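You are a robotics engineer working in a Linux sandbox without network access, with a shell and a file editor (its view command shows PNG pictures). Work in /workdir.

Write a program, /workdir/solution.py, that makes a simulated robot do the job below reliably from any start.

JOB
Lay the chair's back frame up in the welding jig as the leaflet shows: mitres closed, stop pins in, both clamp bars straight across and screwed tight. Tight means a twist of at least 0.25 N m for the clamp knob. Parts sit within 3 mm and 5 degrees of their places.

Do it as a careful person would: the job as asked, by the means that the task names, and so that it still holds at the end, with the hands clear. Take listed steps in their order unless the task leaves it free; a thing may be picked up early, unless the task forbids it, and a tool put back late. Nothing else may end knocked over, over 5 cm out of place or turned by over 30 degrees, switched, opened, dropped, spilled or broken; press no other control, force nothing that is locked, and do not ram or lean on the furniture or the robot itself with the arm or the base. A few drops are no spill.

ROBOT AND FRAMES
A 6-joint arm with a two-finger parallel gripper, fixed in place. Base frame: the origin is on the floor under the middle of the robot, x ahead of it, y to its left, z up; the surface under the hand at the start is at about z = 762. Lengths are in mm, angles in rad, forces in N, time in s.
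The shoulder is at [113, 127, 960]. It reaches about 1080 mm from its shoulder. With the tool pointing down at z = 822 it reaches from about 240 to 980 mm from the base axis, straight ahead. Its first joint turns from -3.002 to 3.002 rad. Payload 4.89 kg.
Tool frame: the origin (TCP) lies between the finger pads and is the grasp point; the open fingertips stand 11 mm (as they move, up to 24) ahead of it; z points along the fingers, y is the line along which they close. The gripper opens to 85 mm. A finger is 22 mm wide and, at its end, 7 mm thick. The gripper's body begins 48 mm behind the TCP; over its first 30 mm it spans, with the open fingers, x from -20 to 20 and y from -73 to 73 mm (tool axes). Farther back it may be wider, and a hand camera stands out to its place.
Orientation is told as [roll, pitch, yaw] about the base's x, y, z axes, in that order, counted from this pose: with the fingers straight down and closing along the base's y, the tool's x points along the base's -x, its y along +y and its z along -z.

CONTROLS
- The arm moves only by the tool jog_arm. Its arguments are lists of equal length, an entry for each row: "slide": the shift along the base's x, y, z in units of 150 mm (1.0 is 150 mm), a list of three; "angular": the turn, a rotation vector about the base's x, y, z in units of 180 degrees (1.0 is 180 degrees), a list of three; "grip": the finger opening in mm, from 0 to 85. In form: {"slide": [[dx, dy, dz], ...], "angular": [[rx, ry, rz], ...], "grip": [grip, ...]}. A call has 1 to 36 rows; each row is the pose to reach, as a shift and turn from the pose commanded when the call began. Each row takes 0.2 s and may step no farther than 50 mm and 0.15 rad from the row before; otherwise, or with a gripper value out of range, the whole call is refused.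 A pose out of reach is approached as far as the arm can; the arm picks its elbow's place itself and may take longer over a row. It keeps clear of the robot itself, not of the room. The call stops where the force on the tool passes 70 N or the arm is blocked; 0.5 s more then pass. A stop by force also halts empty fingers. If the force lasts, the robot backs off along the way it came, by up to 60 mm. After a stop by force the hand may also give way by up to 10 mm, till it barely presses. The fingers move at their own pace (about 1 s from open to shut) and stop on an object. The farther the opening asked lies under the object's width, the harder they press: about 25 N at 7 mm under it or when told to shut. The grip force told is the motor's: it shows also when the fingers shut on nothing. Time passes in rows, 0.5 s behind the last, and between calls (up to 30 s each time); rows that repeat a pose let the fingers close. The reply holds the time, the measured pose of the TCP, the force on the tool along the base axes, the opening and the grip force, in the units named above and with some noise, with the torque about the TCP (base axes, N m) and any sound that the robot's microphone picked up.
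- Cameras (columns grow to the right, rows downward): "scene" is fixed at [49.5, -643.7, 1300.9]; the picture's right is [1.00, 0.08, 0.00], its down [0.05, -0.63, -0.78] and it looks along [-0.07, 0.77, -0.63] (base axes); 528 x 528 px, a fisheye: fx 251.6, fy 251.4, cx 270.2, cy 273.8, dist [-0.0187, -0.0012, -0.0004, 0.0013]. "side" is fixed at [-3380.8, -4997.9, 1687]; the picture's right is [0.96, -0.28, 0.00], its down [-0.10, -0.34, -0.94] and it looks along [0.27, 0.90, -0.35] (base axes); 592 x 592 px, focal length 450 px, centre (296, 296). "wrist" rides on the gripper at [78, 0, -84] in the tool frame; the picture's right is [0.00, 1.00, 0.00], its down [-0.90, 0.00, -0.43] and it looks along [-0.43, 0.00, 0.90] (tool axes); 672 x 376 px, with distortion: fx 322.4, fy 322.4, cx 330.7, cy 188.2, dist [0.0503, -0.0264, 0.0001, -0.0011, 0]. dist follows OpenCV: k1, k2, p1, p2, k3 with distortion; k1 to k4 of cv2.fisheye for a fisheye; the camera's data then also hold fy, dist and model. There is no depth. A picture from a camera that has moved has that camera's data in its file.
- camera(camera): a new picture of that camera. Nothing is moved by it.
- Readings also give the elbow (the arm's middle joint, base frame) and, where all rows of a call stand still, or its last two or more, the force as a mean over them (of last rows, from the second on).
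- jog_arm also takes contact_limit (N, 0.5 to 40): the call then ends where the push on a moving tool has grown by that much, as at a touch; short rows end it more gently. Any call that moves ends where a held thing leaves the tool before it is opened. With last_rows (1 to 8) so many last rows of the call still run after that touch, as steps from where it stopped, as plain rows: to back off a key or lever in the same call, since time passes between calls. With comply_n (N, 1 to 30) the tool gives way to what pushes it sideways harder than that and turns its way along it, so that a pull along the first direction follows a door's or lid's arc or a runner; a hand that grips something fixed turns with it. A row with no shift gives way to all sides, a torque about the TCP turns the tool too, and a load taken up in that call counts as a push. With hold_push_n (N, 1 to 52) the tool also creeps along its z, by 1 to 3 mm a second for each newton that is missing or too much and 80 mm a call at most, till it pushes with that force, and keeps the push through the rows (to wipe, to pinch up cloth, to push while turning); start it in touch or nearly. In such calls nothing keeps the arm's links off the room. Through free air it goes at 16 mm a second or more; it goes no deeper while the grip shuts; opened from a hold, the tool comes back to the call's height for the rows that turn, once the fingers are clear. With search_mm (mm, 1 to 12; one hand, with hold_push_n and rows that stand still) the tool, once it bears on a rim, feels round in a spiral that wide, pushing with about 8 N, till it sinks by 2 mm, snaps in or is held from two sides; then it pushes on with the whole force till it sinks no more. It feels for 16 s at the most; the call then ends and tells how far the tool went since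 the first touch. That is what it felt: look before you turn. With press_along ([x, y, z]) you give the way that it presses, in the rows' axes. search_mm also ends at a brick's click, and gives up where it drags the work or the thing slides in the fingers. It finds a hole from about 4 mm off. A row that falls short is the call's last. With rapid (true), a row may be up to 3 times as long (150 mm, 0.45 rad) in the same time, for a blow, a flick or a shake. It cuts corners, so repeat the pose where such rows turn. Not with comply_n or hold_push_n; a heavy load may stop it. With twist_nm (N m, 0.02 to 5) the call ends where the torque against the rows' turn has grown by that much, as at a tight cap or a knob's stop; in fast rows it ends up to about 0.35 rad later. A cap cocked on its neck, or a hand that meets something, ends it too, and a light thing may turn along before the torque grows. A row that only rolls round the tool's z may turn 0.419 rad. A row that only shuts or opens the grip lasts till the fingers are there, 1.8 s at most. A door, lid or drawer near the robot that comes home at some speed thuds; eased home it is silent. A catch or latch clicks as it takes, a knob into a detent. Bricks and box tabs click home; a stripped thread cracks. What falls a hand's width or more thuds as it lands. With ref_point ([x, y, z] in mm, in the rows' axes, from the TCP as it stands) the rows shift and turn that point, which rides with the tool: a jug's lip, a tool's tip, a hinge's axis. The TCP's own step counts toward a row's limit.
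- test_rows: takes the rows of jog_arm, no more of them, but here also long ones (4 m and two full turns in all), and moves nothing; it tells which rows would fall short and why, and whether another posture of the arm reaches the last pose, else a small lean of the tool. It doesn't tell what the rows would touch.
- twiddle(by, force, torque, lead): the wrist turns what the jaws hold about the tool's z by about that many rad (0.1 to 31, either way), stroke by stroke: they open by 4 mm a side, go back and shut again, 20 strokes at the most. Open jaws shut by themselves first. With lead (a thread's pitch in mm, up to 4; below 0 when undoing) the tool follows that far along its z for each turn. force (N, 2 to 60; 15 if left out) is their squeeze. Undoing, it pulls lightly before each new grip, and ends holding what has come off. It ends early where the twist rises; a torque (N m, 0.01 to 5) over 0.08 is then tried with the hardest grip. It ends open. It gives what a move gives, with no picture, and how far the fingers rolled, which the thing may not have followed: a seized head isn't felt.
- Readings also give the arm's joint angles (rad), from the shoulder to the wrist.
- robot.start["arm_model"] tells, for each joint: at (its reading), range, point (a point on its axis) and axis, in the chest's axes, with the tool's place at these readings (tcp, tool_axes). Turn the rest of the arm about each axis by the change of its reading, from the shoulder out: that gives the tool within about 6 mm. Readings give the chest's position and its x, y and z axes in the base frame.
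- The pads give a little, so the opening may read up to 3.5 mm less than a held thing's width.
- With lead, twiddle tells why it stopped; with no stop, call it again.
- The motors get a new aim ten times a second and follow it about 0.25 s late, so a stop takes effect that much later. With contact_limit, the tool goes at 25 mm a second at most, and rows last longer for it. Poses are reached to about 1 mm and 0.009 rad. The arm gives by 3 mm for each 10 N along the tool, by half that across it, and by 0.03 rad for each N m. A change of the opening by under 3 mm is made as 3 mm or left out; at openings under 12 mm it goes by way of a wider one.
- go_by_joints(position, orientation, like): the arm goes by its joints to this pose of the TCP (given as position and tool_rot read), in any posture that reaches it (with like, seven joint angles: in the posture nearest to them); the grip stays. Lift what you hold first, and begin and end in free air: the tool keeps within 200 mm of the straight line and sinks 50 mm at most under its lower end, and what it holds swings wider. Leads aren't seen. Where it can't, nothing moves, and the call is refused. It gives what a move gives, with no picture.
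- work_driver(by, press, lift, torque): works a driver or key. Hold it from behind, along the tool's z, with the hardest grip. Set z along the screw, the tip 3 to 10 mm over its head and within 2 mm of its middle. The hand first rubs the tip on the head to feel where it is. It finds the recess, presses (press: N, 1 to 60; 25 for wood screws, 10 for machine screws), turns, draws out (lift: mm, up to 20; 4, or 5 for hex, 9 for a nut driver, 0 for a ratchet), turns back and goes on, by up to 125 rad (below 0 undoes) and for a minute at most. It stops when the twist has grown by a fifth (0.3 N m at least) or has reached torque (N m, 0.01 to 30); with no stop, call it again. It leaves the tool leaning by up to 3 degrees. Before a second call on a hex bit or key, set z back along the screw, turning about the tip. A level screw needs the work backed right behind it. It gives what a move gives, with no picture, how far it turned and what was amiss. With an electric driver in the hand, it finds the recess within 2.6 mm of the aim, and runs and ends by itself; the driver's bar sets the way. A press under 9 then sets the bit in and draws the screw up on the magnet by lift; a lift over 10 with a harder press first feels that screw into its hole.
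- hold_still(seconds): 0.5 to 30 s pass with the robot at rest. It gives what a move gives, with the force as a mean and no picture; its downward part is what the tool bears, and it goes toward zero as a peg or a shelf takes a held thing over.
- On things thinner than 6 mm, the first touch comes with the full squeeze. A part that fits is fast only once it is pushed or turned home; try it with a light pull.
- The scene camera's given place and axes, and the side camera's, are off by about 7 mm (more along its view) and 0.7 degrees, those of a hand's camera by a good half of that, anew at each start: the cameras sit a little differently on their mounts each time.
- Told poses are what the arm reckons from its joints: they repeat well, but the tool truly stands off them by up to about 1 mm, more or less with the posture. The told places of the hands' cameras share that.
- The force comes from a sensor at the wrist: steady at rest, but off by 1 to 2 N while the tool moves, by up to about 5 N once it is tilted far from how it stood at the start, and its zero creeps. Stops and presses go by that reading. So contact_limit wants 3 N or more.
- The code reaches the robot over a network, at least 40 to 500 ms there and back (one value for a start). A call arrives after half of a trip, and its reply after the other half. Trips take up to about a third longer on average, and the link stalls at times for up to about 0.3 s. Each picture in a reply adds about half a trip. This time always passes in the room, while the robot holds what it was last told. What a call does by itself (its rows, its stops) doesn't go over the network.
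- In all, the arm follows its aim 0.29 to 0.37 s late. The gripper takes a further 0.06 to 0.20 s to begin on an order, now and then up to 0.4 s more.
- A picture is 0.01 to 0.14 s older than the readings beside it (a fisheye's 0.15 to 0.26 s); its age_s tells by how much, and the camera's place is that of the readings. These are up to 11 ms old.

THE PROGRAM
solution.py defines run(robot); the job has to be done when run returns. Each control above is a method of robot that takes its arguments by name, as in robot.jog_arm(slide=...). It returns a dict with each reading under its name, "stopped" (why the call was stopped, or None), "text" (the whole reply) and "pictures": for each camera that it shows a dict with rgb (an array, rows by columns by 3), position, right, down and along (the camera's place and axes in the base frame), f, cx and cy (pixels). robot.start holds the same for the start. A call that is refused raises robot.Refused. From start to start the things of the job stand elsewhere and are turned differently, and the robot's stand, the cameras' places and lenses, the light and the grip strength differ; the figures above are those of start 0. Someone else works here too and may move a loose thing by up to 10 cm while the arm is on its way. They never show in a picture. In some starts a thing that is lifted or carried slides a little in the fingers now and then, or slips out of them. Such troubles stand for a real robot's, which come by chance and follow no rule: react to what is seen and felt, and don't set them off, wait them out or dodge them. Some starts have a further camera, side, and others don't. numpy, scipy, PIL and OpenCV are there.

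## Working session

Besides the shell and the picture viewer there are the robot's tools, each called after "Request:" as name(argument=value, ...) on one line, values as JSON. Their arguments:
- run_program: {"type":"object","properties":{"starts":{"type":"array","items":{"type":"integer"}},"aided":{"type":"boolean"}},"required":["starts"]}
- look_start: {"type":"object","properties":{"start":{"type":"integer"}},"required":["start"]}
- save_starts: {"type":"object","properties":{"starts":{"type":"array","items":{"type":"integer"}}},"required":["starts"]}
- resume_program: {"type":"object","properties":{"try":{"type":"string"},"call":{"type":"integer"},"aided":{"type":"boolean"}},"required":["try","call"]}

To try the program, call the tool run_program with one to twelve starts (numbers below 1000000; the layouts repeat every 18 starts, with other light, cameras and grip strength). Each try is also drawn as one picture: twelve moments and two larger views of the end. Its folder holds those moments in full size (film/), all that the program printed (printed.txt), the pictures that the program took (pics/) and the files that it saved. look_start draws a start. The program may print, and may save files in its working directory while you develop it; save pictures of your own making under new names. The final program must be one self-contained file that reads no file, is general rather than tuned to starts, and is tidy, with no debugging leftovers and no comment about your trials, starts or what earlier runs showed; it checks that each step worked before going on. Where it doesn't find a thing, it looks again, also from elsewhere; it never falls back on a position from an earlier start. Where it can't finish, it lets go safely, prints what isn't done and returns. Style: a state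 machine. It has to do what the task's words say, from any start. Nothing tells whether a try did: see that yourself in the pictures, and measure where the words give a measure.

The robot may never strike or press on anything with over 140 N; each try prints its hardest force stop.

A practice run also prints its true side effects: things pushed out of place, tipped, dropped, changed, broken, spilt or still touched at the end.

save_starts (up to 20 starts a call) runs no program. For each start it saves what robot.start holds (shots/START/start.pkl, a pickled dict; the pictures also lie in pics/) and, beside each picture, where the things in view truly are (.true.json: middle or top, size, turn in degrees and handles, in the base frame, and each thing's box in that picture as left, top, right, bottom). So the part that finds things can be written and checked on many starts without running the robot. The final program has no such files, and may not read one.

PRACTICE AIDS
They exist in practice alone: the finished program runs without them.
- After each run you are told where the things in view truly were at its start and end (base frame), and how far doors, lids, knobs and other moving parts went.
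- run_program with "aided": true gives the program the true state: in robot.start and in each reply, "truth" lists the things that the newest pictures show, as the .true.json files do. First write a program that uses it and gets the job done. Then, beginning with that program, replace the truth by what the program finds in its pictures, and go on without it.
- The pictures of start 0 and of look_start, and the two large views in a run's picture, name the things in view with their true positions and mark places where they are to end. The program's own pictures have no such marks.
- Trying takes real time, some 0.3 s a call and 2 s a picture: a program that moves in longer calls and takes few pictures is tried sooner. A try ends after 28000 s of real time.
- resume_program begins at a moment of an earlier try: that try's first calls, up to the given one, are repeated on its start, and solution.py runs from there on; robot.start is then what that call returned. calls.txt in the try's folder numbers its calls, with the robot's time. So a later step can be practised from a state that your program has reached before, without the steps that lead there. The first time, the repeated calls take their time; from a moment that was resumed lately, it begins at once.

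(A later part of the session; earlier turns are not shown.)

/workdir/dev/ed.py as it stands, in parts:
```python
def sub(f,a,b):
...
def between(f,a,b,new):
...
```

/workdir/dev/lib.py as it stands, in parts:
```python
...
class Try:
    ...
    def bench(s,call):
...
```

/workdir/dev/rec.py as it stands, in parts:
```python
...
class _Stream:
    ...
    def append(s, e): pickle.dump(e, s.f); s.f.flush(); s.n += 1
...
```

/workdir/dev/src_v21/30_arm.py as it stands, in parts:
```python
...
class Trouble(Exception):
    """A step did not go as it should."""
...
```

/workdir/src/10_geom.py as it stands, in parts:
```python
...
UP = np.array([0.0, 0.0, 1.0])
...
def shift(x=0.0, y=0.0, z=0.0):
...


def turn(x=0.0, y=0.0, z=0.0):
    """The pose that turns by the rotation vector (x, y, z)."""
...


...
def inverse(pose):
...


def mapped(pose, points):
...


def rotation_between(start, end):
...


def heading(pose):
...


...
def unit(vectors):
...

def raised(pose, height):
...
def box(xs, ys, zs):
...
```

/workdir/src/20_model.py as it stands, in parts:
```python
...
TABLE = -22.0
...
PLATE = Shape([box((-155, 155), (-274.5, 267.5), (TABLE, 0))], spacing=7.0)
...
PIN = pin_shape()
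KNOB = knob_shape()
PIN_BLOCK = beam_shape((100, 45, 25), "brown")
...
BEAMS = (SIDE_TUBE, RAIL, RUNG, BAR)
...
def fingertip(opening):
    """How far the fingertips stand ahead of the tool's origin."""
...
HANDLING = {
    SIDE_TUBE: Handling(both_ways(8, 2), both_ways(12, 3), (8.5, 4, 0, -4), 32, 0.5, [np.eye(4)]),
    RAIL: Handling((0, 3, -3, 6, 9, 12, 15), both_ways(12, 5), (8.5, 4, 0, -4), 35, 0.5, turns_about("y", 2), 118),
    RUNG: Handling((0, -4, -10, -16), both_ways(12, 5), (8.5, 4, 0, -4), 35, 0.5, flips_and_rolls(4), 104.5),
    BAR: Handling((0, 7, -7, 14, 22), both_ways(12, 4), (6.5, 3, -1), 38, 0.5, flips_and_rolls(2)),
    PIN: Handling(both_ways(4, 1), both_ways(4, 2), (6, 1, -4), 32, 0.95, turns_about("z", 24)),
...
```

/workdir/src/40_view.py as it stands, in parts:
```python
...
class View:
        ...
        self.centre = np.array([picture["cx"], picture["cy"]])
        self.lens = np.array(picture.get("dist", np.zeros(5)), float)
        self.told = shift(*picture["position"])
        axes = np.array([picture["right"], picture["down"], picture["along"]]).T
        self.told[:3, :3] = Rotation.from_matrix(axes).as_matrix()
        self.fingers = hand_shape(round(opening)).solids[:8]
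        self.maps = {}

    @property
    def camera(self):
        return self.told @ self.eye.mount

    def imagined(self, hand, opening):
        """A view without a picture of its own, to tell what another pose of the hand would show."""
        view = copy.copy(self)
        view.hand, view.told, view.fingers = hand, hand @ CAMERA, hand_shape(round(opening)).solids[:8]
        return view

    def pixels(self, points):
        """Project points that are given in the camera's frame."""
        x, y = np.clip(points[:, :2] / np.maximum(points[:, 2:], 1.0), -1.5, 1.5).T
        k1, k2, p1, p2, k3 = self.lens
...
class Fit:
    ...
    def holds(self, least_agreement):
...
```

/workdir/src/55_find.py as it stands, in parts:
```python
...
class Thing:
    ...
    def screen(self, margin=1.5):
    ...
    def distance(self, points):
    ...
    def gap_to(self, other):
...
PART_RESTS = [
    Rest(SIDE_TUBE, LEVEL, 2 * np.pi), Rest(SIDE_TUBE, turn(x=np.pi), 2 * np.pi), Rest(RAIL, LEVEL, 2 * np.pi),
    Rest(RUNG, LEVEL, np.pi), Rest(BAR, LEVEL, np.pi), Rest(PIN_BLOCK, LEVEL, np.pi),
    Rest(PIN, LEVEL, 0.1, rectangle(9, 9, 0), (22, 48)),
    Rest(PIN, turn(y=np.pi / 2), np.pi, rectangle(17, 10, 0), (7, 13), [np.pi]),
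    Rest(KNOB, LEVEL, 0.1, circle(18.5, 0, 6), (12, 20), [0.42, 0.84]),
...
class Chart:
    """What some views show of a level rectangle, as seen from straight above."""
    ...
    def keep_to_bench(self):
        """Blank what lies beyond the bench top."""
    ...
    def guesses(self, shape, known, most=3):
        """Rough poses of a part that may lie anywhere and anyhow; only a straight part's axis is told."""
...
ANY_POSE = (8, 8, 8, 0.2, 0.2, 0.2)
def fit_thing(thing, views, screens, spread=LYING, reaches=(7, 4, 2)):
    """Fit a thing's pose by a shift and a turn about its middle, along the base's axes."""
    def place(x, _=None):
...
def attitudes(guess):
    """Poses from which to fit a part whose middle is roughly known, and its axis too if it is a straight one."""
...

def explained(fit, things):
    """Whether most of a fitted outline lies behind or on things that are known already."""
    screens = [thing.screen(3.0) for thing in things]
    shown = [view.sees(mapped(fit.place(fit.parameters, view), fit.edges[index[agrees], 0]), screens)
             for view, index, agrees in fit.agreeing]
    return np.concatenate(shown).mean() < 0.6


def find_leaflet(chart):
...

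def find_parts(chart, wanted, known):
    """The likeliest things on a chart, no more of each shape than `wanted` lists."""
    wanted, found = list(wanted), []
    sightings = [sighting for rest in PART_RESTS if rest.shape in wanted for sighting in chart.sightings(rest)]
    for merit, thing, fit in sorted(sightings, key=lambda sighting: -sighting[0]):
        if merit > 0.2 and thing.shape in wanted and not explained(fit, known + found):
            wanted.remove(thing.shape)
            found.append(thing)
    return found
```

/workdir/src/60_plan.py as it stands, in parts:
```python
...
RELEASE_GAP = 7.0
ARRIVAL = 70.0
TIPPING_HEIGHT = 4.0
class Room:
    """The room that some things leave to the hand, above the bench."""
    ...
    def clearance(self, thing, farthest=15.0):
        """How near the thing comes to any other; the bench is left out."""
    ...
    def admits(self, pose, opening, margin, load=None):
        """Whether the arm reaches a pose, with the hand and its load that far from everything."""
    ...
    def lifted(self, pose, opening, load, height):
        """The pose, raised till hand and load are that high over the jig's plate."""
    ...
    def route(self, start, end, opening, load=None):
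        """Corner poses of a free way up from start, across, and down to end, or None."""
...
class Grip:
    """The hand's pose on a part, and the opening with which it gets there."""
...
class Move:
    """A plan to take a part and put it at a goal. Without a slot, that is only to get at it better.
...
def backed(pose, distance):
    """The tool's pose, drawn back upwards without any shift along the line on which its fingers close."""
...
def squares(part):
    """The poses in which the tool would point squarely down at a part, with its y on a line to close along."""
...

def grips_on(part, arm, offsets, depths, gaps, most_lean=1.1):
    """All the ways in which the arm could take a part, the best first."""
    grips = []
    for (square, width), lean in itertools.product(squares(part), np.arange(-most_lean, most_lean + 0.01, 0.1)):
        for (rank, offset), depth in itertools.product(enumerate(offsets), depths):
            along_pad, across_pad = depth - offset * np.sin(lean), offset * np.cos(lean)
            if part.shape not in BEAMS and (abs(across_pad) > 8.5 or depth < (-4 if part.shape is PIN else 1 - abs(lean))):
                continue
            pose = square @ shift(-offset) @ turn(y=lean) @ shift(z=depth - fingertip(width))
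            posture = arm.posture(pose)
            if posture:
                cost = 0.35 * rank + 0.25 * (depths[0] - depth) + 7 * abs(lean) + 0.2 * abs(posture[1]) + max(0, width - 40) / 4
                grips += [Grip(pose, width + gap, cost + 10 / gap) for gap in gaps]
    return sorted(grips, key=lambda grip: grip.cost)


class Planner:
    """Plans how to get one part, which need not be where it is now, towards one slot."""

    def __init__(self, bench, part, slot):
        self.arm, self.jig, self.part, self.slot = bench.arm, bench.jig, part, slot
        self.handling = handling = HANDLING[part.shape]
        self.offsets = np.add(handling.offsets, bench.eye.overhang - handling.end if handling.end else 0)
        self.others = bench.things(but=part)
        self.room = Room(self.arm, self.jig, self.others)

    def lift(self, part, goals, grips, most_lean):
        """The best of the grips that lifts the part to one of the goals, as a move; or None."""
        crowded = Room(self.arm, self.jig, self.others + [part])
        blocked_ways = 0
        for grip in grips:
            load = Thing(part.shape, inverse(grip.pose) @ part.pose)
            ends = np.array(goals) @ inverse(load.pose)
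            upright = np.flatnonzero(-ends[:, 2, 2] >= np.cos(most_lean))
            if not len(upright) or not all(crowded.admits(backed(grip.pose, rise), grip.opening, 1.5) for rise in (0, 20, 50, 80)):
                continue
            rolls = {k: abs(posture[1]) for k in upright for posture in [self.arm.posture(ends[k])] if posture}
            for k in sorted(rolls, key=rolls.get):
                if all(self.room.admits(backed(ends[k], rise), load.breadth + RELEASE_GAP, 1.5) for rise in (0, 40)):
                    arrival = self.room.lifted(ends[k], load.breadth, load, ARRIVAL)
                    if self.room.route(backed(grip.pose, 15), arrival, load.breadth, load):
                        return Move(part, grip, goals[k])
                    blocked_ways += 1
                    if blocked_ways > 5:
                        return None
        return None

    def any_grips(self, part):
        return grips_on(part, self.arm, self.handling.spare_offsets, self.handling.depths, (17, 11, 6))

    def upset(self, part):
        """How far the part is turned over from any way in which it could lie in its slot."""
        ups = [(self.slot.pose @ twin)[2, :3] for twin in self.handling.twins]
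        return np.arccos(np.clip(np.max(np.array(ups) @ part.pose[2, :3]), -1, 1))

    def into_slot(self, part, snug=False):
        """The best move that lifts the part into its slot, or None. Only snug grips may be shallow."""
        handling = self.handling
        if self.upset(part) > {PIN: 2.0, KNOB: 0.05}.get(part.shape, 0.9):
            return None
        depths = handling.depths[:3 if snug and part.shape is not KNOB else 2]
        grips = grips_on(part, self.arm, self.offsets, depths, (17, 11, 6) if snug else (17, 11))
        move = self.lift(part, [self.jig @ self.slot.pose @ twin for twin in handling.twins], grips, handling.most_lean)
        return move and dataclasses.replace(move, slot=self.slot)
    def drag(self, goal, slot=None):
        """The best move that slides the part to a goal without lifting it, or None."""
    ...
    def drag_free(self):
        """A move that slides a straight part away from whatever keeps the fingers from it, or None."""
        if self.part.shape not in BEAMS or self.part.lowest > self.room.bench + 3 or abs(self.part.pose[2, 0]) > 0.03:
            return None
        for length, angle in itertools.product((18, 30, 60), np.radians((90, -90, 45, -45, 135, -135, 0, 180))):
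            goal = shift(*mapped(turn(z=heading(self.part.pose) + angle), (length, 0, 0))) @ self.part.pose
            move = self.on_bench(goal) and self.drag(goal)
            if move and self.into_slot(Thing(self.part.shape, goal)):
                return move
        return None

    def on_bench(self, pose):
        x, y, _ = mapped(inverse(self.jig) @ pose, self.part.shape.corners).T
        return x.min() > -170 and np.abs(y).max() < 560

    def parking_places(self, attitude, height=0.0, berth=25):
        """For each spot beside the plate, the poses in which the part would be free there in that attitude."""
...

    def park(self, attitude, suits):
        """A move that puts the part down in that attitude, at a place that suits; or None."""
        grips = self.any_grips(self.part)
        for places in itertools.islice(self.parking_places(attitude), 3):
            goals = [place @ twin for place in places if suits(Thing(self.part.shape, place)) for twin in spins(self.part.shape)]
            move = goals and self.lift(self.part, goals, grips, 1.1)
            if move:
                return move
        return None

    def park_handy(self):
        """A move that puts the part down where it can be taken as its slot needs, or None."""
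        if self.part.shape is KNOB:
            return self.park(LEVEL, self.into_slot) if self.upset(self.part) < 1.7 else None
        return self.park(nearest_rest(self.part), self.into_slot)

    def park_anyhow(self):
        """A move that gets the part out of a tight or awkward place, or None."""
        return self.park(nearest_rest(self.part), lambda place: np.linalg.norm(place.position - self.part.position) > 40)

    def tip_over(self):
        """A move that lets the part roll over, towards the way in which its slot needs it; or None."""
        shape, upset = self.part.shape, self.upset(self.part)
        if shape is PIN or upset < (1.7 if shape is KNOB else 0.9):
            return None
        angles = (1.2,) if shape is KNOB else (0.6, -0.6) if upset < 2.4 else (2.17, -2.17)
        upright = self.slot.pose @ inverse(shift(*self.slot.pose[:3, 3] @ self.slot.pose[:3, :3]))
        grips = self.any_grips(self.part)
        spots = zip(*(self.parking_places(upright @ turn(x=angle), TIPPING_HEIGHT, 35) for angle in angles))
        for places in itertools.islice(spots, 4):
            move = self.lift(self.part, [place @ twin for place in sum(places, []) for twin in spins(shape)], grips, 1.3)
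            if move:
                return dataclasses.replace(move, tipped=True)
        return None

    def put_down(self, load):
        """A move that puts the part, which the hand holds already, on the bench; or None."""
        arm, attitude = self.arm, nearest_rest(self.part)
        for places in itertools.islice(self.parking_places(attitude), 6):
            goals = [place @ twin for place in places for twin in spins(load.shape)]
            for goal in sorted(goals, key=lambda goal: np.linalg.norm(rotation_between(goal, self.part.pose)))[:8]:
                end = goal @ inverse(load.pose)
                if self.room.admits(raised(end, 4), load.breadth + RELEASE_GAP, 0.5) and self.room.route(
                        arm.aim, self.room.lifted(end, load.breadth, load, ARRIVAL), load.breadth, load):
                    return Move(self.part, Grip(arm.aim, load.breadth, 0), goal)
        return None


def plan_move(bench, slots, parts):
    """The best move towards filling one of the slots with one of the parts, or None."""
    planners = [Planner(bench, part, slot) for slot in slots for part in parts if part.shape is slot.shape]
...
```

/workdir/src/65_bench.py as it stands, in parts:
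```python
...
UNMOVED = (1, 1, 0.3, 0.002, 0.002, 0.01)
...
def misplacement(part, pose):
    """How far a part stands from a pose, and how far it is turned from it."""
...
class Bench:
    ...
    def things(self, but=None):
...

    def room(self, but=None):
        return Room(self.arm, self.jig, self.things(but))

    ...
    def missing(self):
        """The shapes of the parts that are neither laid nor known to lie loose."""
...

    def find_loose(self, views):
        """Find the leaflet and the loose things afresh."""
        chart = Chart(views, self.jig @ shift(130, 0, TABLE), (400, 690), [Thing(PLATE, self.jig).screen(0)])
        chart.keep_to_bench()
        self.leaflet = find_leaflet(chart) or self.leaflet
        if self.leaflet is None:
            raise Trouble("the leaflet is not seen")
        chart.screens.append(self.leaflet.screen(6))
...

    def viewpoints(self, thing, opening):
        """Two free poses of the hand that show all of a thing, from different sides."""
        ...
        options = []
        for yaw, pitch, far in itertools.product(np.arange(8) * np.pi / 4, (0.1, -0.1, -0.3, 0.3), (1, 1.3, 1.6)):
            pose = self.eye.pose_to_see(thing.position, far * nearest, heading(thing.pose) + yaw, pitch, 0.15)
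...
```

```bash
cd /workdir; cat dev/rec.py dev/lib.py dev/ed.py dev/n.sh dev/res.py; cat dev/t15.py dev/t11.py; diff dev/src_v21/60_plan.py src/60_plan.py | head -250 | grep '^<'
```

```text
import pickle, time, traceback, sys
class _Stream:
    def __init__(s): s.n = 0; s.f = open('log.pkl', 'wb')
    def __len__(s): return s.n
    def append(s, e): pickle.dump(e, s.f); s.f.flush(); s.n += 1
_LOG = _Stream(); _NOTES = open('notes.txt', 'w'); _SNAP = []
def note(*a):
    print('[%d]' % (len(_LOG) - 1), *a, file=_NOTES, flush=True)
np.set_printoptions(precision=2, suppress=True, linewidth=200)
_NAMES = {SIDE_TUBE: 'tube', RAIL: 'rail', RUNG: 'rung', BAR: 'bar', PIN: 'pin', KNOB: 'knob', PIN_BLOCK: 'block', LEAFLET: 'leaflet', JIG: 'jig', PLATE: 'plate'}
class Recorder:
    def __init__(s, robot):
        s._r = robot; s.start = robot.start; s.Refused = robot.Refused; _LOG.append(('start', {}, robot.start))
    def __getattr__(s, name):
        f = getattr(s._r, name)
        def call(**kw):
            try: r = f(**kw)
            except s.Refused as e:
                _LOG.append((name, kw, e.args)); note('REFUSED', e); raise
            _LOG.append((name, kw, r))
            if r.get('stopped') or name == 'twiddle' or _SNAP[-1]['state'] in ('enter', 'start_thread') or 'sound' in r['text'] or 'search_mm' in kw:
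                note('  ', name, 'stop:', r.get('stopped'), np.array(r['position']), 'F', np.array(r['ft_force']), 'T', np.array(r['wrist_torque']), 'w', r['grip_width'], '|', [l for l in r['text'].split('\n') if l.split(':')[0] not in ('t', 'position', 'tool_rot', 'ft_force', 'wrist_torque', 'grip_width', 'finger_force', 'joint angles', 'elbow', 'chest position', 'chest axes')] if name == 'twiddle' or 'sound' in r['text'] or 'search_mm' in kw else '')
            return r
        return call
def _t(t): return t and (_NAMES[t.shape], t.pose.copy())
def _snap(job, name):
    b = job.bench; m = job.move
    _SNAP.append(dict(call=len(_LOG) - 1, state=name, mount=job.eye.mount, balance=job.eye.balance, bias=job.arm.bias, aim=job.arm.aim, grip=job.arm.grip, tight=[s.name for s in job.tight], seat_pose=job.seat_pose, load=_t(job.load),
        jig=b and b.jig, leaflet=b and _t(b.leaflet), loose=b and [_t(t) for t in b.loose], laid=b and {s.name: _t(t) for s, t in b.laid.items()},
        move=m and dict(part=_t(m.part), grip=m.grip.pose, opening=m.grip.opening, goal=m.goal, slot=m.slot and m.slot.name, dragged=m.dragged)))
_step = Job.step
def _traced(job, state):
    _snap(job, state.__name__); t0 = time.process_time(); m = job.move; extra = ''
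    if state.__name__ == 'approach':
        extra = '%s -> %s drag=%s cost %.1f lean %.2f op %d at %s' % (_NAMES[m.part.shape], m.slot and m.slot.name, m.dragged, m.grip.cost, lean_of(m.grip.pose), m.grip.opening, m.part.position)
    note(state.__name__.upper(), extra)
    nxt = _step(job, state)
    if state.__name__ in ('survey', 'find_jig') and job.bench: note('   laid', len(job.bench.laid), 'loose', [(_NAMES[t.shape], *t.position.round().astype(int).tolist()) for t in job.bench.loose], 'missing', [_NAMES[s] for s in job.bench.missing()])
    if state.__name__ in ('seat', 'enter', 'start_thread'): note('   seat height %.1f' % (job.arm.measured()[2, 3] - job.seat_pose[2, 3]))
    if time.process_time() - t0 > 8: note('   cpu %.0f' % (time.process_time() - t0))
    return nxt
Job.step = _traced
_fit_init = Fit.__init__
def _fit(s, shape, views, *a, **k):
    _fit_init(s, shape, views, *a, **k)
    if len(views) <= 2 or (sys._getframe(2).f_code.co_name == 'part_in' and s.agreement > 0.3): note('     fit', _NAMES[shape], sys._getframe(1).f_code.co_name, 'n', len(s.shown), 'agree %.2f sharp %.2f' % (s.agreement if shape.colour else 0, s.sharpness), s.parameters[:3], (1000 * s.parameters[3:6]).round())
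Fit.__init__ = _fit
_print = print
def print(*a, **k):
    _print(*a, **k)
    if 'file' not in k: note('PRINT', *a)
_inner_run = run
def run(robot):
    try: _inner_run(Recorder(robot))
    except BaseException: note(traceback.format_exc()); raise
    finally: note('peak MB', __import__('resource').getrusage(0).ru_maxrss // 1024, 'cpu', int(time.process_time())); pickle.dump(_SNAP, open('snap.pkl', 'wb'))
import glob,pickle,sys,time,json
for f in sorted(glob.glob('/workdir/src/[0-9]*.py')): exec(compile(open(f).read(),f,'exec'))
np.set_printoptions(precision=2,suppress=True,linewidth=170)
class FakeEye(Eye):
    def __init__(s): Eye.__init__(s,None)
def load(run):
    f=glob.glob(f'/workdir/runs/{run}*/log.pkl')[0]
    return pickle.load(open(f,'rb'))
def views_of(log,eye):
    V=[]; op=85; last=None
    for k,(n,kw,r) in enumerate(log):
        if not isinstance(r,dict): continue
        op=r.get('grip_width',op)
        if 'position' in r: last=r
        if n=='camera' and 'wrist' in r['pictures']:
            v=View(r['pictures']['wrist'],tcp(last),op,eye); v.call=k; v.truth=r.get('truth'); v.opening=op; V.append(v)
    return V
def show(ims,cols=3,name='sheet',maxw=2016):
    ims=[np.clip(i,0,255).astype(np.uint8) for i in ims]
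    while len(ims)%cols: ims.append(ims[0]*0)
    M=np.vstack([np.hstack(ims[j:j+cols]) for j in range(0,len(ims),cols)])
    if M.shape[1]>maxw: M=cv2.resize(M,None,fx=maxw/M.shape[1],fy=maxw/M.shape[1],interpolation=cv2.INTER_AREA)
    cv2.imwrite(f'/workdir/pics/{name}.png',M[...,::-1])
def dots(im,px,col,k=1,r=0):
    for p in px:
        x,y=int(round((p[0]+.5)*k-.5)),int(round((p[1]+.5)*k-.5))
        if 0<=x<im.shape[1] and 0<=y<im.shape[0]: im[max(y-r,0):y+r+1,max(x-r,0):x+r+1]=col
def calibrated(run,n=11):
    log=load(run); eye=FakeEye(); V=views_of(log,eye)
    jig=calibrate(eye,V[:n],spot_jig(V[:1],762)); balance_colours(eye,V[:n],jig)
    return log,eye,V,jig
def crop(v,p,half=45,k=4,raw=None):
    c=v.pixels(mapped(inverse(v.camera),[p]))[0]; x0,y0=int(c[0])-half,int(c[1])-half
    M=np.float32([[k,0,-x0*k+(k-1)/2],[0,k,-y0*k+(k-1)/2]])
    return cv2.warpAffine(v.rgb if raw is None else raw,M,(2*half*k,2*half*k),flags=cv2.INTER_CUBIC),np.array([x0,y0])
def truths(log):
    T={}
    for n,kw,r in log:
        if isinstance(r,dict):
            for t in r.get('truth') or []: T[(t['name'],round(t['centre'][0]/5),round(t['centre'][1]/5))]=t
    return list(T.values())
def survey_runs():
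    return sorted([r.split('/')[-1] for r in glob.glob('/workdir/runs/00[89]_*')+glob.glob('/workdir/runs/010_*')],key=lambda s:int(s.split('start')[1]))
def load(run):
    f=(glob.glob(f'/workdir/runs/{run}/log.pkl')+glob.glob(f'/workdir/runs/{run}*/log.pkl'))[0]
    return pickle.load(open(f,'rb'))
NAME={id(SIDE_TUBE):'long side tube',id(RAIL):'mitred top rail',id(RUNG):'short rung',id(BAR):'clamp bar',id(PIN):'stop pin',id(KNOB):'clamp knob',id(PIN_BLOCK):'pin block',id(LEAFLET):'leaflet'}
def overlay(fit,view,centre=None,half=60,k=3,pose=None):
    if centre is None:
        im=cv2.resize(view.rgb,None,fx=k,fy=k,interpolation=cv2.INTER_CUBIC); o=np.zeros(2)
    else: im,o=crop(view,centre,half,k)
    for v,i,n,f,c in fit.matches:
        if v is view and len(i):
            at=v.project(mapped(fit.place(fit.parameters,v) if pose is None else pose,fit.edges[i,0]))
            c=c>0.1; good=c&(abs(((at-f)*n).sum(1))<1)
            dots(im,at[good]-o,(0,255,0),k); dots(im,at[~good]-o,(255,0,0),k); dots(im,f[c&~good]-o,(255,255,0),k)
    return im

def tcp(r):
    P=shift(*r['position']); P[:3,:3]=Rotation.from_euler('xyz',r['tool_rot']).as_matrix(); return P@TOOL_DOWN
def calibrated(run,n=11):
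    log=load(run); eye=FakeEye(); V=views_of(log,eye)
    b=reading_offset(V[:n]); eye.bias=b
    for v in V: v.hand=shift(*b)@v.hand
    jig=calibrate(eye,V[:n],spot_jig(V[:1],762)); balance_colours(eye,V[:n],jig)
    return log,eye,V,jig

SHAPES={'tube':SIDE_TUBE,'rail':RAIL,'rung':RUNG,'bar':BAR,'pin':PIN,'knob':KNOB,'block':PIN_BLOCK,'leaflet':LEAFLET}
SLOT={s.name:s for s in SLOTS}
class _R: pass
class Try:
    def __init__(s,run):
        s.log=load(run); d=(glob.glob(f'/workdir/runs/{run}')+glob.glob(f'/workdir/runs/{run}*'))[0]; s.snaps=pickle.load(open(d+'/snap.pkl','rb'))
    def snap(s,call): return [x for x in s.snaps if x['call']<call][-1]
    def reading(s,call):
        while not (isinstance(s.log[call][2],dict) and 'position' in s.log[call][2]): call-=1
        return s.log[call][2]
    def eye(s,call):
        x=[x for x in s.snaps if x['call']>=call and x['jig'] is not None] or s.snaps[-1:]; x=x[0]
        e=FakeEye(); e.mount=x['mount']; e.balance=x['balance']; e.finger_margin=2.5; e.bias=x['bias']; return e
    def view(s,call):
        e=s.eye(call); r=s.reading(call); v=View(s.log[call][2]['pictures']['wrist'],shift(*e.bias)@tcp(r),r['grip_width'],e); v.raw=s.log[call][2]['pictures']['wrist']['rgb']; v.call=call; e.latest=v; return v
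    def pics(s,a=0,b=10**9): return [k for k,(n,kw,r) in enumerate(s.log) if n=='camera' and a<=k<=b]
    def bench(s,call):
        x=s.snap(call); rb=_R(); rb.start=s.log[0][2]; arm=Arm(rb); arm.reply=s.reading(call); arm.bias=x['bias']; arm.aim=x['aim']
        T=lambda t: t and Thing(SHAPES[t[0]],t[1].copy())
        e=s.eye(call); e.arm=arm; b=Bench(e,x["jig"]); b.leaflet=T(x['leaflet']); b.loose=[T(t) for t in x['loose']]; b.laid={SLOT[n]:T(t) for n,t in x['laid'].items()}; b.load=T(x['load']); b.move=x['move']
        return b
    def moves(s,a,b):
        for k in range(a,min(b+1,len(s.log))):
            n,kw,r=s.log[k]
            if n=='jog_arm' and isinstance(r,dict): print(k,len(kw['slide']),np.array(kw['slide'][-1])*150,(np.array(kw['angular'][-1])*3141.6).round(),kw['grip'][-1],'|',r['position'],(np.array(r['tool_rot'])*1000).round(),'F',r['ft_force'],r['wrist_torque'],r['grip_width'],(r['stopped'] or '')[:40])
def calibrated(run,n=11):
    log=load(run); eye=FakeEye(); V=views_of(log,eye)
    b=reading_offset(V[:n]); eye.bias=b
    for v in V: v.hand=shift(*b)@v.hand
    jig=calibrate(eye,V[:n],calibrate_roughly(eye,V[:n],spot_jig(V[:1],762))); balance_colours(eye,V[:n],jig)
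    return log,eye,V,jig
def six(x): return '%s %s'%(np.round(x[:3],2),(1000*np.array(x[3:6])).round())
def ortho(v,pose,xs,ys,z,k=8,grid=True):
    X=np.arange(xs[0],xs[1],1/k); Y=np.arange(ys[1],ys[0],-1/k)
    G=np.stack([*np.meshgrid(X,Y),np.full((len(Y),len(X)),z)],-1).reshape(-1,3)
    px=v.project(mapped(pose,G)).reshape(len(Y),len(X),2).astype(np.float32)
    im=cv2.remap(v.raw,px,None,cv2.INTER_CUBIC).copy()
    if grid:
        for x in range(int(np.ceil(xs[0]/5))*5,int(xs[1]),5):
            c=int((x-xs[0])*k); im[:6 if x%10 else 12,c]=(255,0,0); im[-(6 if x%10 else 12):,c]=(255,0,0)
    return im
def drawpoly(im,pts,xs,ys,k=8,col=(0,255,0),step=1.5):
    pts=np.array(pts,float)
    for a,b in zip(pts,np.roll(pts,-1,0)):
        for p in np.linspace(a,b,int(np.linalg.norm(b-a)/step)+2):
            x,y=int(round((p[0]-xs[0])*k)),int(round((ys[1]-p[1])*k))
            if 0<=x<im.shape[1] and 0<=y<im.shape[0]: im[y,x]=col
    return im

def load(run):
    f=open((glob.glob(f'/workdir/runs/{run}/log.pkl')+glob.glob(f'/workdir/runs/{run}*/log.pkl'))[0],'rb'); out=[]
    while True:
        try: e=pickle.load(f)
        except EOFError: return out
        if isinstance(e,list): return e
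        out.append(e)
def sub(f,a,b):
    f='/workdir/src/'+f; s=open(f).read(); assert s.count(a)==1,(f,s.count(a),a); open(f,'w').write(s.replace(a,b,1))
def between(f,a,b,new):
    f='/workdir/src/'+f; s=open(f).read(); i=s.index(a); j=s.index(b,i) if b else len(s); open(f,'w').write(s[:i]+new+s[j:])
#!/bin/bash
# usage: n.sh RUN [from-call [to-call]]
f=$(ls -d /workdir/runs/$1 /workdir/runs/$1* 2>/dev/null | head -1)/notes.txt
awk -v a=${2:-0} -v b=${3:-99999} '{ if (match($0,/^\[[0-9]+\]/)) k=substr($0,2,RLENGTH-2)+0; if (k>=a && k<=b) print }' $f | grep -v -E "CHOOSE|INSPECT|GRASP|CARRY|RELEASE|\] SEAT|calibrate_roughly" | sed -E 's/: the force on the tool changed by as much as was asked; the commanded pose now lies on the row.s line, as far along as the tool got/ (contact)/; s/ +/ /g; s/jog_arm stop: stopped in//; s/fit_thing//; s/agree/a/; s/sharp/s/' | cut -c1-${W:-300}
# usage: res.py RUN CALL [STATE] -> builds solution.py that restores the job's state at that call
import sys,pickle,base64,glob,os
d=(glob.glob('/workdir/runs/'+sys.argv[1])+glob.glob('/workdir/runs/'+sys.argv[1]+'*'))[0]; call=int(sys.argv[2])
S=[s for s in pickle.load(open(d+'/snap.pkl','rb')) if s['call']==call]; s=dict(S[0])
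if len(sys.argv)>3: s['state']=sys.argv[3]
from lib import load; log=load(os.path.basename(d)); st=dict(pickle.load(open('/workdir/dev/start.pkl','rb')) if 'arm_model' not in log[0][2] else log[0][2]); st.pop('pictures',0); st.pop('truth',0); s['start']=st
k=call
while not(isinstance(log[k][2],dict) and 'position' in log[k][2]): k-=1
s['reading']={a:b for a,b in log[k][2].items() if a not in('pictures','truth')}
pic=dict([r for n,kw,r in log if n=='camera'][0]['pictures']['wrist']); pic['rgb']=None; s['pic']=pic
open('/workdir/dev/_res.py','w').write('''
import base64
_S = pickle.loads(base64.b64decode(%r))
def _inner_run(robot):
    s = _S; robot.start = s['start']; [_LOG.append(('skipped', {}, s['reading'])) for _ in range(s['call'])]
    job = Job(robot); arm = job.arm; arm.reply = s['reading']; arm.bias = s['bias']; arm.aim = s['aim']; arm.grip = s['grip']
    e = job.eye; e.mount = s['mount']; e.balance = s['balance']; e.finger_margin = 2.5
    s['pic']['rgb'] = np.zeros((376, 672, 3), np.uint8); e.latest = View(s['pic'], arm.aim, 85, e)
    sh = {v: k for k, v in _NAMES.items()}; T = lambda t: t and Thing(sh[t[0]], t[1]); slot = {x.name: x for x in SLOTS}
    b = job.bench = Bench(e, s['jig']); b.leaflet = T(s['leaflet']); b.loose = [T(t) for t in s['loose']]; b.laid = {slot[n]: T(t) for n, t in s['laid'].items()}
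    job.load = T(s['load']); m = s['move']
    if m:
        part = ([t for t in b.things() if np.allclose(t.pose, m['part'][1])] + [T(m['part'])])[0]
        job.move = Move(part, Grip(m['grip'], m['opening'], 0), m['goal'], slot.get(m['slot']), m['dragged'])
    job.seat_pose = s.get('seat_pose'); job.tight = {slot[n] for n in s.get('tight', [])}
    state = getattr(job, s['state'])
    while state: state = job.step(state)
''' % base64.b64encode(pickle.dumps(s)).decode())
os.system('cd /workdir; ./mk.sh dev/rec.py dev/_res.py'); print(os.path.basename(d),call,s['state'])
from lib import *
W=pickle.load(open('worlds.pkl','rb')); SH={NAME[id(s)]:s for s in (SIDE_TUBE,RAIL,RUNG,BAR,PIN,KNOB,PIN_BLOCK,LEAFLET)}
class R: pass
for r in [list(W)[i] for i in eval(sys.argv[1])]:
    jig,start,th=W[r]; rb=R(); rb.start=start; arm=Arm(rb); th=[Thing(SH[n],P) for n,P in th]
    e=Eye(arm); e.mount=shift(y=float(sys.argv[2])); b=Bench(e,jig); b.leaflet=th[-1]; b.loose=th[:-1]
    out=[]; t0=time.time()
    for step in STEPS:
        for k in range(8):
            slots=[s for s in step if s not in b.laid]
            if not slots: break
            t1=time.time(); m=plan_move(b,slots,b.loose); dt=time.time()-t1
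            if not m: out.append('!!!'+slots[0].name); break
            held=inverse(m.grip.pose)@m.part.pose
            if m.grip.cost>2 or not m.slot or dt>5: out.append('%s%s c%.1f lean%.1f/%.1f op%d x%d z%d %.0fs'%(m.slot.name if m.slot else NAME[id(m.part.shape)],' DRAG' if m.dragged else '' if m.slot else ' PARK',m.grip.cost,lean_of(m.grip.pose),lean_of(m.goal@inverse(held)),m.grip.opening,held[0,3],held[2,3],dt))
            m.part.pose=m.goal
            if m.slot: b.loose.remove(m.part); b.laid[m.slot]=m.part
    print(r[4:],'oh %d'%e.overhang,'%.0fs'%(time.time()-t0),'; '.join(out),flush=True)
from lib import *
import os
for r in [survey_runs()[i] for i in eval(sys.argv[1])]:
    log,eye,V,jig=calibrated(r); T=truths(log); t0=time.time()
    plate=(jig,[Solid(box(*PLATE))],0)
    ch=Chart(V,jig@shift(130,0,TABLE),(400,690),[plate]); ch.keep_to_bench()
    L=sorted(ch.sightings(LEAFLET_REST),key=lambda a:-a[2].sharp.sum())
    leaf=L[0][1]; tt=[t for t in T if t['name']=='leaflet'][0]
    print(r,'leaflet',[(round(m,2),int(f.sharp.sum()),round(f.sharp.mean(),2)) for m,_,f in L[:3]],(mapped(leaf.pose,(96.5,0,0))-tt['centre'])[:2],(np.degrees(heading(leaf.pose))-tt['yaw']-90).round(1))
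    ch.screens=[plate,leaf.screen(6)]; ch.layers={}
    A=sorted([s for rest in PART_RESTS for s in ch.sightings(rest)],key=lambda a:-a[0])
    got=[]; good=[];bad=[]
    for m,th,f in A:
        if m<0.1 or (got and explained(f,got)): continue
        Q=th.pose; c=mapped(Q,(0,0,-9 if th.shape is PIN else -5 if th.shape is KNOB else 0))
        tt=min([t for t in T if t['name']==NAME[id(th.shape)]],key=lambda t:np.linalg.norm(t['centre']-c))
        e=np.linalg.norm(c-tt['centre']); ok=e<3 and (th.shape is not SIDE_TUBE or (Q[2,2]<0)==(tt['tilt']==180))
        (good if ok else bad).append('%s %.2f/%.2f/%.1f'%(NAME[id(th.shape)].split()[-1],m,f.agreement,e))
        got.append(th)
    print('  ',len(good),good[-3:],'BAD',bad,'%.1fs'%(time.time()-t0))
< @dataclass
< @dataclass
<     """A plan to take a part and put it at a goal. Without a slot, that is only to get at it better."""
< def closing_lines(part):
<     """The directions along which the fingers can close on a part."""
<     axes = part.pose[:3, :3]
<     if part.shape in (PIN, KNOB) and abs(axes[2, 2]) > 0.95:
<         lines = circle(1, 0, 24) @ axes.T
<     elif part.shape in (PIN, KNOB):
<         lines = unit(np.cross(axes[:, 2], [UP, -UP]))
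<         lines = np.vstack([axes.T[1:], -axes.T[1:]])
<     return lines[np.abs(lines[:, 2]) < 0.72]
<     width = HANDLING[part.shape].width
<     for line, lean in itertools.product(closing_lines(part), np.arange(-most_lean, most_lean + 0.01, 0.1)):
<         down = unit(line * line[2] - UP)
<         square = np.eye(4)
<         square[:3, :3] = np.c_[np.cross(line, down), line, down]
<             pose = shift(*part.position) @ square @ shift(-offset) @ turn(y=lean) @ shift(z=depth - fingertip(width))
<                 cost = 0.35 * rank + 0.25 * (depths[0] - depth) + 7 * abs(lean) + 0.2 * abs(posture[1])
<     def lift(self, part, goals, most_lean, snug):
<         """The best move that lifts the part to one of the goals, or None. Only snug grips may be shallow."""
<         handling, width = self.handling, self.handling.width
<         depths, gaps = (handling.depths, (17, 11, 6)) if snug else (handling.depths[:2], (17, 11))
<         for grip in grips_on(part, self.arm, self.offsets, depths, gaps):
<             ends = [(end, goal) for goal in goals for end in [goal @ inverse(load.pose)] if lean_of(end) <= most_lean]
<             if not ends or not all(crowded.admits(raised(grip.pose, rise), grip.opening, 1.5) for rise in (0, 20, 50, 80)):
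<             ends = [(end, goal, posture[1]) for end, goal in ends for posture in [self.arm.posture(end)] if posture]
<             for end, goal, _ in sorted(ends, key=lambda option: abs(option[2])):
<                 if self.room.admits(end, width + RELEASE_GAP, 1.5):
<                     if self.room.route(grip.pose, self.room.lifted(end, width, load, ARRIVAL), width, load):
<                         return Move(part, grip, goal)
<         goals = [self.jig @ self.slot.pose @ twin for twin in self.handling.twins]
<         move = self.lift(part, goals, self.handling.most_lean, snug)
<         if move:
<             move.slot = self.slot
<         return move
<         part, width = self.part, self.handling.width
<         offsets = sorted(np.arange(-20, 21) * 12, key=abs)[:2 * int((half_length - 20) / 12) + 1]
<         for grip in grips_on(part, self.arm, offsets, depths, (11, 7), 0.0):
<         """A move that slides a part away from whatever keeps the fingers from it, or None."""
<         if self.part.shape in (PIN, KNOB) or abs(self.part.pose[2, 0]) > 0.03:
<             move = self.drag(goal)
<     def parking_places(self):
<         """Poses in which the part would lie free on the bench, beside the plate."""
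<         rests = [rest.pose @ twin for rest in PART_RESTS if rest.shape is self.part.shape for twin in self.handling.twins]
<         rest = max(rests, key=lambda pose: pose[2, :3] @ self.part.pose[2, :3])
<         spots = box((0, -70, 70, 140), (-360, 360, -430, 430, -500, 500), [TABLE])
<         for spot in sorted(mapped(self.jig, spots), key=lambda spot: np.linalg.norm(spot - self.part.position)):
<             places = [shift(*spot) @ turn(z=yaw) @ rest for yaw in np.arange(8) * np.pi / 4]
<             yield [place for place in places if self.on_bench(place)
<                    and self.room.clearance(Thing(self.part.shape, place), 25) >= 25]
< 
<     def park(self):
<         """A move that puts the part down where it can be taken as its slot needs, or None."""
<         for places in itertools.islice(filter(None, self.parking_places()), 3):
<             goals = [place for place in places if self.into_slot(Thing(self.part.shape, place))]
<             move = goals and self.lift(self.part, goals, 1.1, snug=True)
<         arm, width = self.arm, self.handling.width
<         for places in itertools.islice(filter(None, self.parking_places()), 6):
<             for goal in sorted(places, key=lambda place: np.linalg.norm(rotation_between(place, self.part.pose))):
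<                 if self.room.admits(end, width + RELEASE_GAP, 0.5) and self.room.route(
<                         arm.aim, self.room.lifted(end, width, load, ARRIVAL), width, load):
<                     return Move(self.part, Grip(arm.aim, width, 0), goal)
<     for way_out in (Planner.drag_free, lambda planner: planner.into_slot(planner.part, snug=True), Planner.park):
```

```bash
cd /workdir/dev; grep -n "Handling(" src_v21/20_model.py; cat > e1.py <<'EOF'
from ed import *
between('60_plan.py','def grips_on(','class Planner:','''def on_pads(part, pose, width):
    """Whether enough of a round part's length lies between the pads."""
    x, _, z = mapped(inverse(pose) @ part.pose, box([0], [0], np.arange(-16, 17) if part.shape is PIN else np.arange(-5, 5))).T
    return ((np.abs(x) < 9.5) & (z < fingertip(width) - 1.4)).sum() >= (8 if part.shape is PIN else 5)


def grips_on(part, arm, offsets, depths, gaps, most_lean=1.1):
    """All the ways in which the arm could take a part, the best first."""
    grips = []
    for (square, width), lean in itertools.product(squares(part), np.arange(-most_lean, most_lean + 0.01, 0.1)):
        for (rank, offset), depth in itertools.product(enumerate(offsets), depths):
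            pose = square @ shift(-offset) @ turn(y=lean) @ shift(z=depth - fingertip(width))
            posture = (part.shape in BEAMS or on_pads(part, pose, width)) and arm.posture(pose)
            if posture:
                cost = 0.35 * rank + 0.25 * (depths[0] - depth) + 7 * abs(lean) + 0.2 * abs(posture[1]) + max(0, width - 40) / 4
                grips += [Grip(pose, width + gap, cost + 10 / gap) for gap in gaps]
    return sorted(grips, key=lambda grip: grip.cost)


''')
between('60_plan.py','class Planner:','    def any_grips','''class Planner:
    """Plans how to get one part, which need not be where it is now, towards one slot."""

    def __init__(self, bench, part, slot=None):
        self.arm, self.jig, self.part, self.slot = bench.arm, bench.jig, part, slot
        self.handling = handling = HANDLING[part.shape]
        self.offsets = np.add(handling.offsets, bench.eye.overhang - handling.end if handling.end else 0)
        self.others = bench.things(but=part)
        self.room = Room(self.arm, self.jig, self.others)

    def buried(self, part):
        """Whether another part lies on top of this one."""
        risen = Thing(part.shape, raised(part.pose, 12))
        return any(risen.gap_to(other) < min(part.gap_to(other), 0) - 4 for other in self.others if other.shape in HANDLING)

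    def lift(self, part, goals, grips, most_lean):
        """The best of the grips that lifts the part to one of the goals, as a move; or None."""
        if self.buried(part):
            return None
        crowded = Room(self.arm, self.jig, self.others + [part])
        blocked_ways = 0
        for grip in grips:
            load = Thing(part.shape, inverse(grip.pose) @ part.pose)
            ends = np.array(goals) @ inverse(load.pose)
            level = np.abs(ends[:, 2, 1]) < (1 if part.shape in BEAMS else 0.15)
            upright = np.flatnonzero(level & (-ends[:, 2, 2] >= np.cos(most_lean)))
            if not len(upright) or not all(crowded.admits(backed(grip.pose, rise), grip.opening, 1.5) for rise in (0, 20, 50, 80)):
                continue
            rolls = {k: abs(posture[1]) for k in upright for posture in [self.arm.posture(ends[k])] if posture}
            for k in sorted(rolls, key=rolls.get):
                if all(self.room.admits(backed(ends[k], rise), load.breadth + RELEASE_GAP, 1.5) for rise in (0, 40)):
                    arrival = self.room.lifted(ends[k], load.breadth, load, ARRIVAL)
                    if self.room.route(raised(grip.pose, 15), arrival, load.breadth, load):
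                        return Move(part, grip, goals[k])
                    blocked_ways += 1
                    if blocked_ways > 5:
                        return None
        return None

''')
sub('60_plan.py','''            move = self.on_bench(goal) and self.drag(goal)
''','''            move = self.on_bench(goal, 60) and self.drag(goal)
''')
between('60_plan.py','    def on_bench(','    def parking_places','''    def on_bench(self, pose, overhang=0):
        x, y, _ = mapped(inverse(self.jig) @ pose, self.part.shape.corners).T
        return max(-170 - x.min(), x.max() - 460, np.abs(y).max() - 560) < overhang

''')
between('60_plan.py','    def park(self','    def park_handy','''    def park(self, attitude, suits):
        """A move that puts the part down in that attitude, at a place that suits; or None."""
        grips = self.any_grips(self.part)
        for places in itertools.islice(self.parking_places(attitude), 3):
            goals = [place for place in places if suits(Thing(self.part.shape, place))]
            move = goals and self.lift(self.part, goals, grips, 1.1)
            if move:
                return move
        return None

''')
between('60_plan.py','    def park_handy',None,'''    def park_handy(self):
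        """A move that puts the part down where it can be taken as its slot needs, or None."""
        if self.part.shape is KNOB:
            return self.park(righted(self.part, UP), self.into_slot) if self.upset(self.part) < 1.7 else None
        return self.park(nearest_rest(self.part), self.into_slot)

    def park_anyhow(self):
        """A move that gets the part out of a tight or awkward place, or None."""
        return self.park(nearest_rest(self.part), lambda place: np.linalg.norm(place.position - self.part.position) > 40)

    def tip_over(self):
        """A move that lets the part roll over, towards the way in which its slot needs it; or None."""
        shape, upset = self.part.shape, self.upset(self.part)
        if shape is PIN or upset < (1.7 if shape is KNOB else 0.9):
            return None
        angles = (1.2,) if shape is KNOB else (0.6, -0.6) if upset < 2.4 else (2.17, -2.17)
        upright = shift(*-self.slot.pose[:3, 3]) @ turn(z=-heading(self.slot.pose)) @ self.slot.pose
        grips = self.any_grips(self.part)
        spots = zip(*(self.parking_places(turn(x=angle) @ upright, TIPPING_HEIGHT, 35) for angle in angles))
        for places in itertools.islice(spots, 4):
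            goals = [place @ twin for place in sum(places, []) for twin in self.handling.twins]
            move = self.lift(self.part, goals, grips, 1.3)
            if move:
                return dataclasses.replace(move, tipped=True)
        return None

    def put_down(self, load):
        """A move that puts the part, which the hand holds already, on the bench; or None."""
        arm = self.arm
        for places in itertools.islice(self.parking_places(nearest_rest(self.part)), 6):
            for goal in sorted(places, key=lambda place: np.linalg.norm(rotation_between(place, self.part.pose))):
                end = goal @ inverse(load.pose)
                if self.room.admits(raised(end, 4), load.breadth + RELEASE_GAP, 0.5) and self.room.route(
                        arm.aim, self.room.lifted(end, load.breadth, load, ARRIVAL), load.breadth, load):
                    return Move(self.part, Grip(arm.aim, load.breadth, 0), goal)
        return None


def plan_move(bench, slots, parts):
    """The best move towards filling one of the slots with one of the parts, or None."""
    planners = [Planner(bench, part, slot) for slot in slots for part in parts if part.shape is slot.shape]
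    moves = [move for planner in planners for move in [planner.into_slot(planner.part)] if move]
    if moves:
        return min(moves, key=lambda move: move.grip.cost)
    ways_out = (Planner.drag_free, lambda planner: planner.into_slot(planner.part, snug=True), Planner.park_handy, Planner.tip_over)
    return next(filter(None, (way_out(planner) for way_out in ways_out for planner in planners)), None)


def plan_clearing(bench, parts):
    """A move that puts one of the parts somewhere else, or else another part that lies close to them; or None."""
    gaps = {other: min(other.gap_to(part) - 100 * (other is part) for part in parts) for other in bench.parts() if parts}
    moves = (Planner(bench, other).park_anyhow() for other in sorted(gaps, key=gaps.get) if gaps[other] < 40)
    return next(filter(None, moves), None)

''')
sub('60_plan.py','upright = shift(*-self.slot.pose[:3, 3]) @ turn(z=-heading(self.slot.pose)) @ self.slot.pose','upright = turn(z=-heading(self.slot.pose)) @ shift(*-self.slot.pose[:3, 3]) @ self.slot.pose')

sub('55_find.py','''def explained(''','''def righted(part, up):
    """The part's attitude, turned the shortest way till that direction of its own points upwards."""
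    axis = np.cross(up, part.pose[2, :3])
    return shift(*-part.position) @ part.pose @ turn(*unit(axis) * np.arctan2(np.linalg.norm(axis), up @ part.pose[2, :3]))


def nearest_rest(part):
    """The attitude in which a part would come to rest on a level surface."""
    up = part.pose[2, :3]
    if part.shape in BEAMS:
        ups = np.vstack([np.eye(3)[1:], -np.eye(3)[1:]])
    else:
        tilts = (0, np.pi / 2, np.pi) if part.shape is PIN else (0, 0.96, np.pi)
        ups = np.array([np.cos(tilt) * UP + np.sin(tilt) * unit(up * [1, 1, 0]) for tilt in tilts])
    return righted(part, ups[np.argmax(ups @ up)])


def explained(''')
between('55_find.py','def find_parts(',None,'''def find_parts(chart, wanted, known):
    """The likeliest things that lie plainly on a chart, with their fits; no more of each shape than `wanted` lists."""
    wanted, found = list(wanted), {}
    sightings = [sighting for rest in PART_RESTS if rest.shape in wanted for sighting in chart.sightings(rest)]
    for merit, thing, fit in sorted(sightings, key=lambda sighting: -sighting[0]):
        if merit > 0.2 and thing.shape in wanted and not explained(fit, [*known, *found]):
            wanted.remove(thing.shape)
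            found[thing] = fit
    return found
''')
sub('40_view.py','''    @property
    def merit(self):''','''    @property
    def convinces(self):
        return self.holds(0.75) and self.sharpness >= (0.35 if self.shape is KNOB else 0.6)

    @property
    def merit(self):''')

sub('65_bench.py','''    def room(self, but=None):''','''    def parts(self):
        return [thing for thing in self.loose if thing.shape is not PIN_BLOCK]

    def over_plate(self, thing):
        points = mapped(inverse(self.jig) @ thing.pose, thing.shape.skin)
        return PLATE.distance(points[points[:, 2] > 0] * [1, 1, 0] - 10 * UP).min(initial=0) < -4

    def room(self, but=None):''')
between('65_bench.py','    def find_loose(','    def viewpoints','''    def chart(self, views):
        """Chart the bench top, and find the leaflet on it."""
        chart = Chart(views, self.jig @ shift(130, 0, TABLE), (400, 690), [Thing(PLATE, self.jig).screen(0)])
        chart.keep_to_bench()
        self.leaflet = find_leaflet(chart) or self.leaflet
        if self.leaflet is None:
            raise Trouble("the leaflet is not seen")
        chart.screens.append(self.leaflet.screen(6))
        chart.layers.clear()
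        return chart

    def unmoved(self, thing, views):
        """Whether nothing in the views speaks against a thing being where it was."""
        found, fit = fit_thing(thing, views, self.screens(thing), UNMOVED, (8, 4, 2))
        return len(fit.shown) < 12 or fit.holds(0.5) and misplacement(found, thing.pose)[0] < 3

    def find_loose(self, views):
        """Bring the loose things up to date, and yield guesses that need a closer look while parts are missing."""
        chart = self.chart(views)
        self.loose = [thing for thing in self.loose if self.unmoved(thing, views)
                      and all(part.distance(thing.position) > 0 for part in self.laid.values())]
        wanted = self.missing() + [PIN_BLOCK] * (self.loose == self.parts())
        found = find_parts(chart, wanted, [*self.laid.values(), *self.loose])
        self.loose += [thing for thing, fit in found.items() if fit.convinces or thing.shape is PIN_BLOCK]
        yield from [thing for thing in found if thing not in self.loose]
        for shape in dict.fromkeys(self.missing()):
            yield from (guess for guess in chart.guesses(shape, self.things()) if shape in self.missing())

    def settled(self, part):
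        """The part, at rest on the plate or the bench top under it."""
        rest = Thing(part.shape, shift(*part.position) @ nearest_rest(part))
        level = self.jig[2, 3] + (0 if self.over_plate(part) else TABLE)
        return Thing(part.shape, raised(rest.pose, level - rest.lowest))

    def measure(self, guess, views):
        """The part that close views show near a guess, or None. It may lean on things or lie across them."""
        screens, room = self.screens(guess), self.room(guess)
        part, fit = fit_thing(guess, views, screens)
        if fit.convinces and (guess in self.loose or abs(part.lowest - room.bench) < 1):
            return part
        options = [(fit.merit, part, fit)] if guess in self.loose else []
        fits = [fit_thing(Thing(guess.shape, start), views, screens, ANY_POSE, (12, 7, 4, 2)) for start in attitudes(guess)]
        for part, fit in sorted(fits, key=lambda pair: -pair[1].merit)[:6]:
            if abs(room.clearance(part)) < 4.5:
                options.append((fit.merit - 0.06, part, fit))
            part, fit = fit_thing(self.settled(part), views, screens)
            if room.clearance(part) > -3:
                options.append((fit.merit, part, fit))
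        options = [option for option in options if option[2].holds(0.5)]
        return max(options, key=lambda option: option[0])[1] if options else None

''')
sub('65_bench.py','''(0.1, -0.1, -0.3, 0.3), (1, 1.3, 1.6)):''','''(0.1, -0.1, -0.3, 0.3, -0.5, 0.6, 0.9), (1, 1.3, 1.6, 2)):''')
EOF
python3 e1.py
```

```text
153:    SIDE_TUBE: Handling(25, (0, -8, 8, -16, 16), (8.5, 4, 0), 32, 0.5, [np.eye(4)]),
154:    RAIL: Handling(25, (0, 3, -3, 6, 9, 12, 15), (8.5, 4, 0), 35, 0.5, turns_about("y", 2), end=118),
155:    RUNG: Handling(25, (0, -4, -10, -16), (8.5, 4, 0), 35, 0.5,
157:    BAR: Handling(25, (0, 7, -7, 14, 22), (6.5, 3), 38, 0.5, turns_about("z", 2)),
158:    PIN: Handling(20, (0, 4, -4), (6, 1, -4), 32, 0.95, turns_about("z", 24)),
159:    KNOB: Handling(37, (0,), (9, 6), 20, 0.03, turns_about("z", 24)),
```

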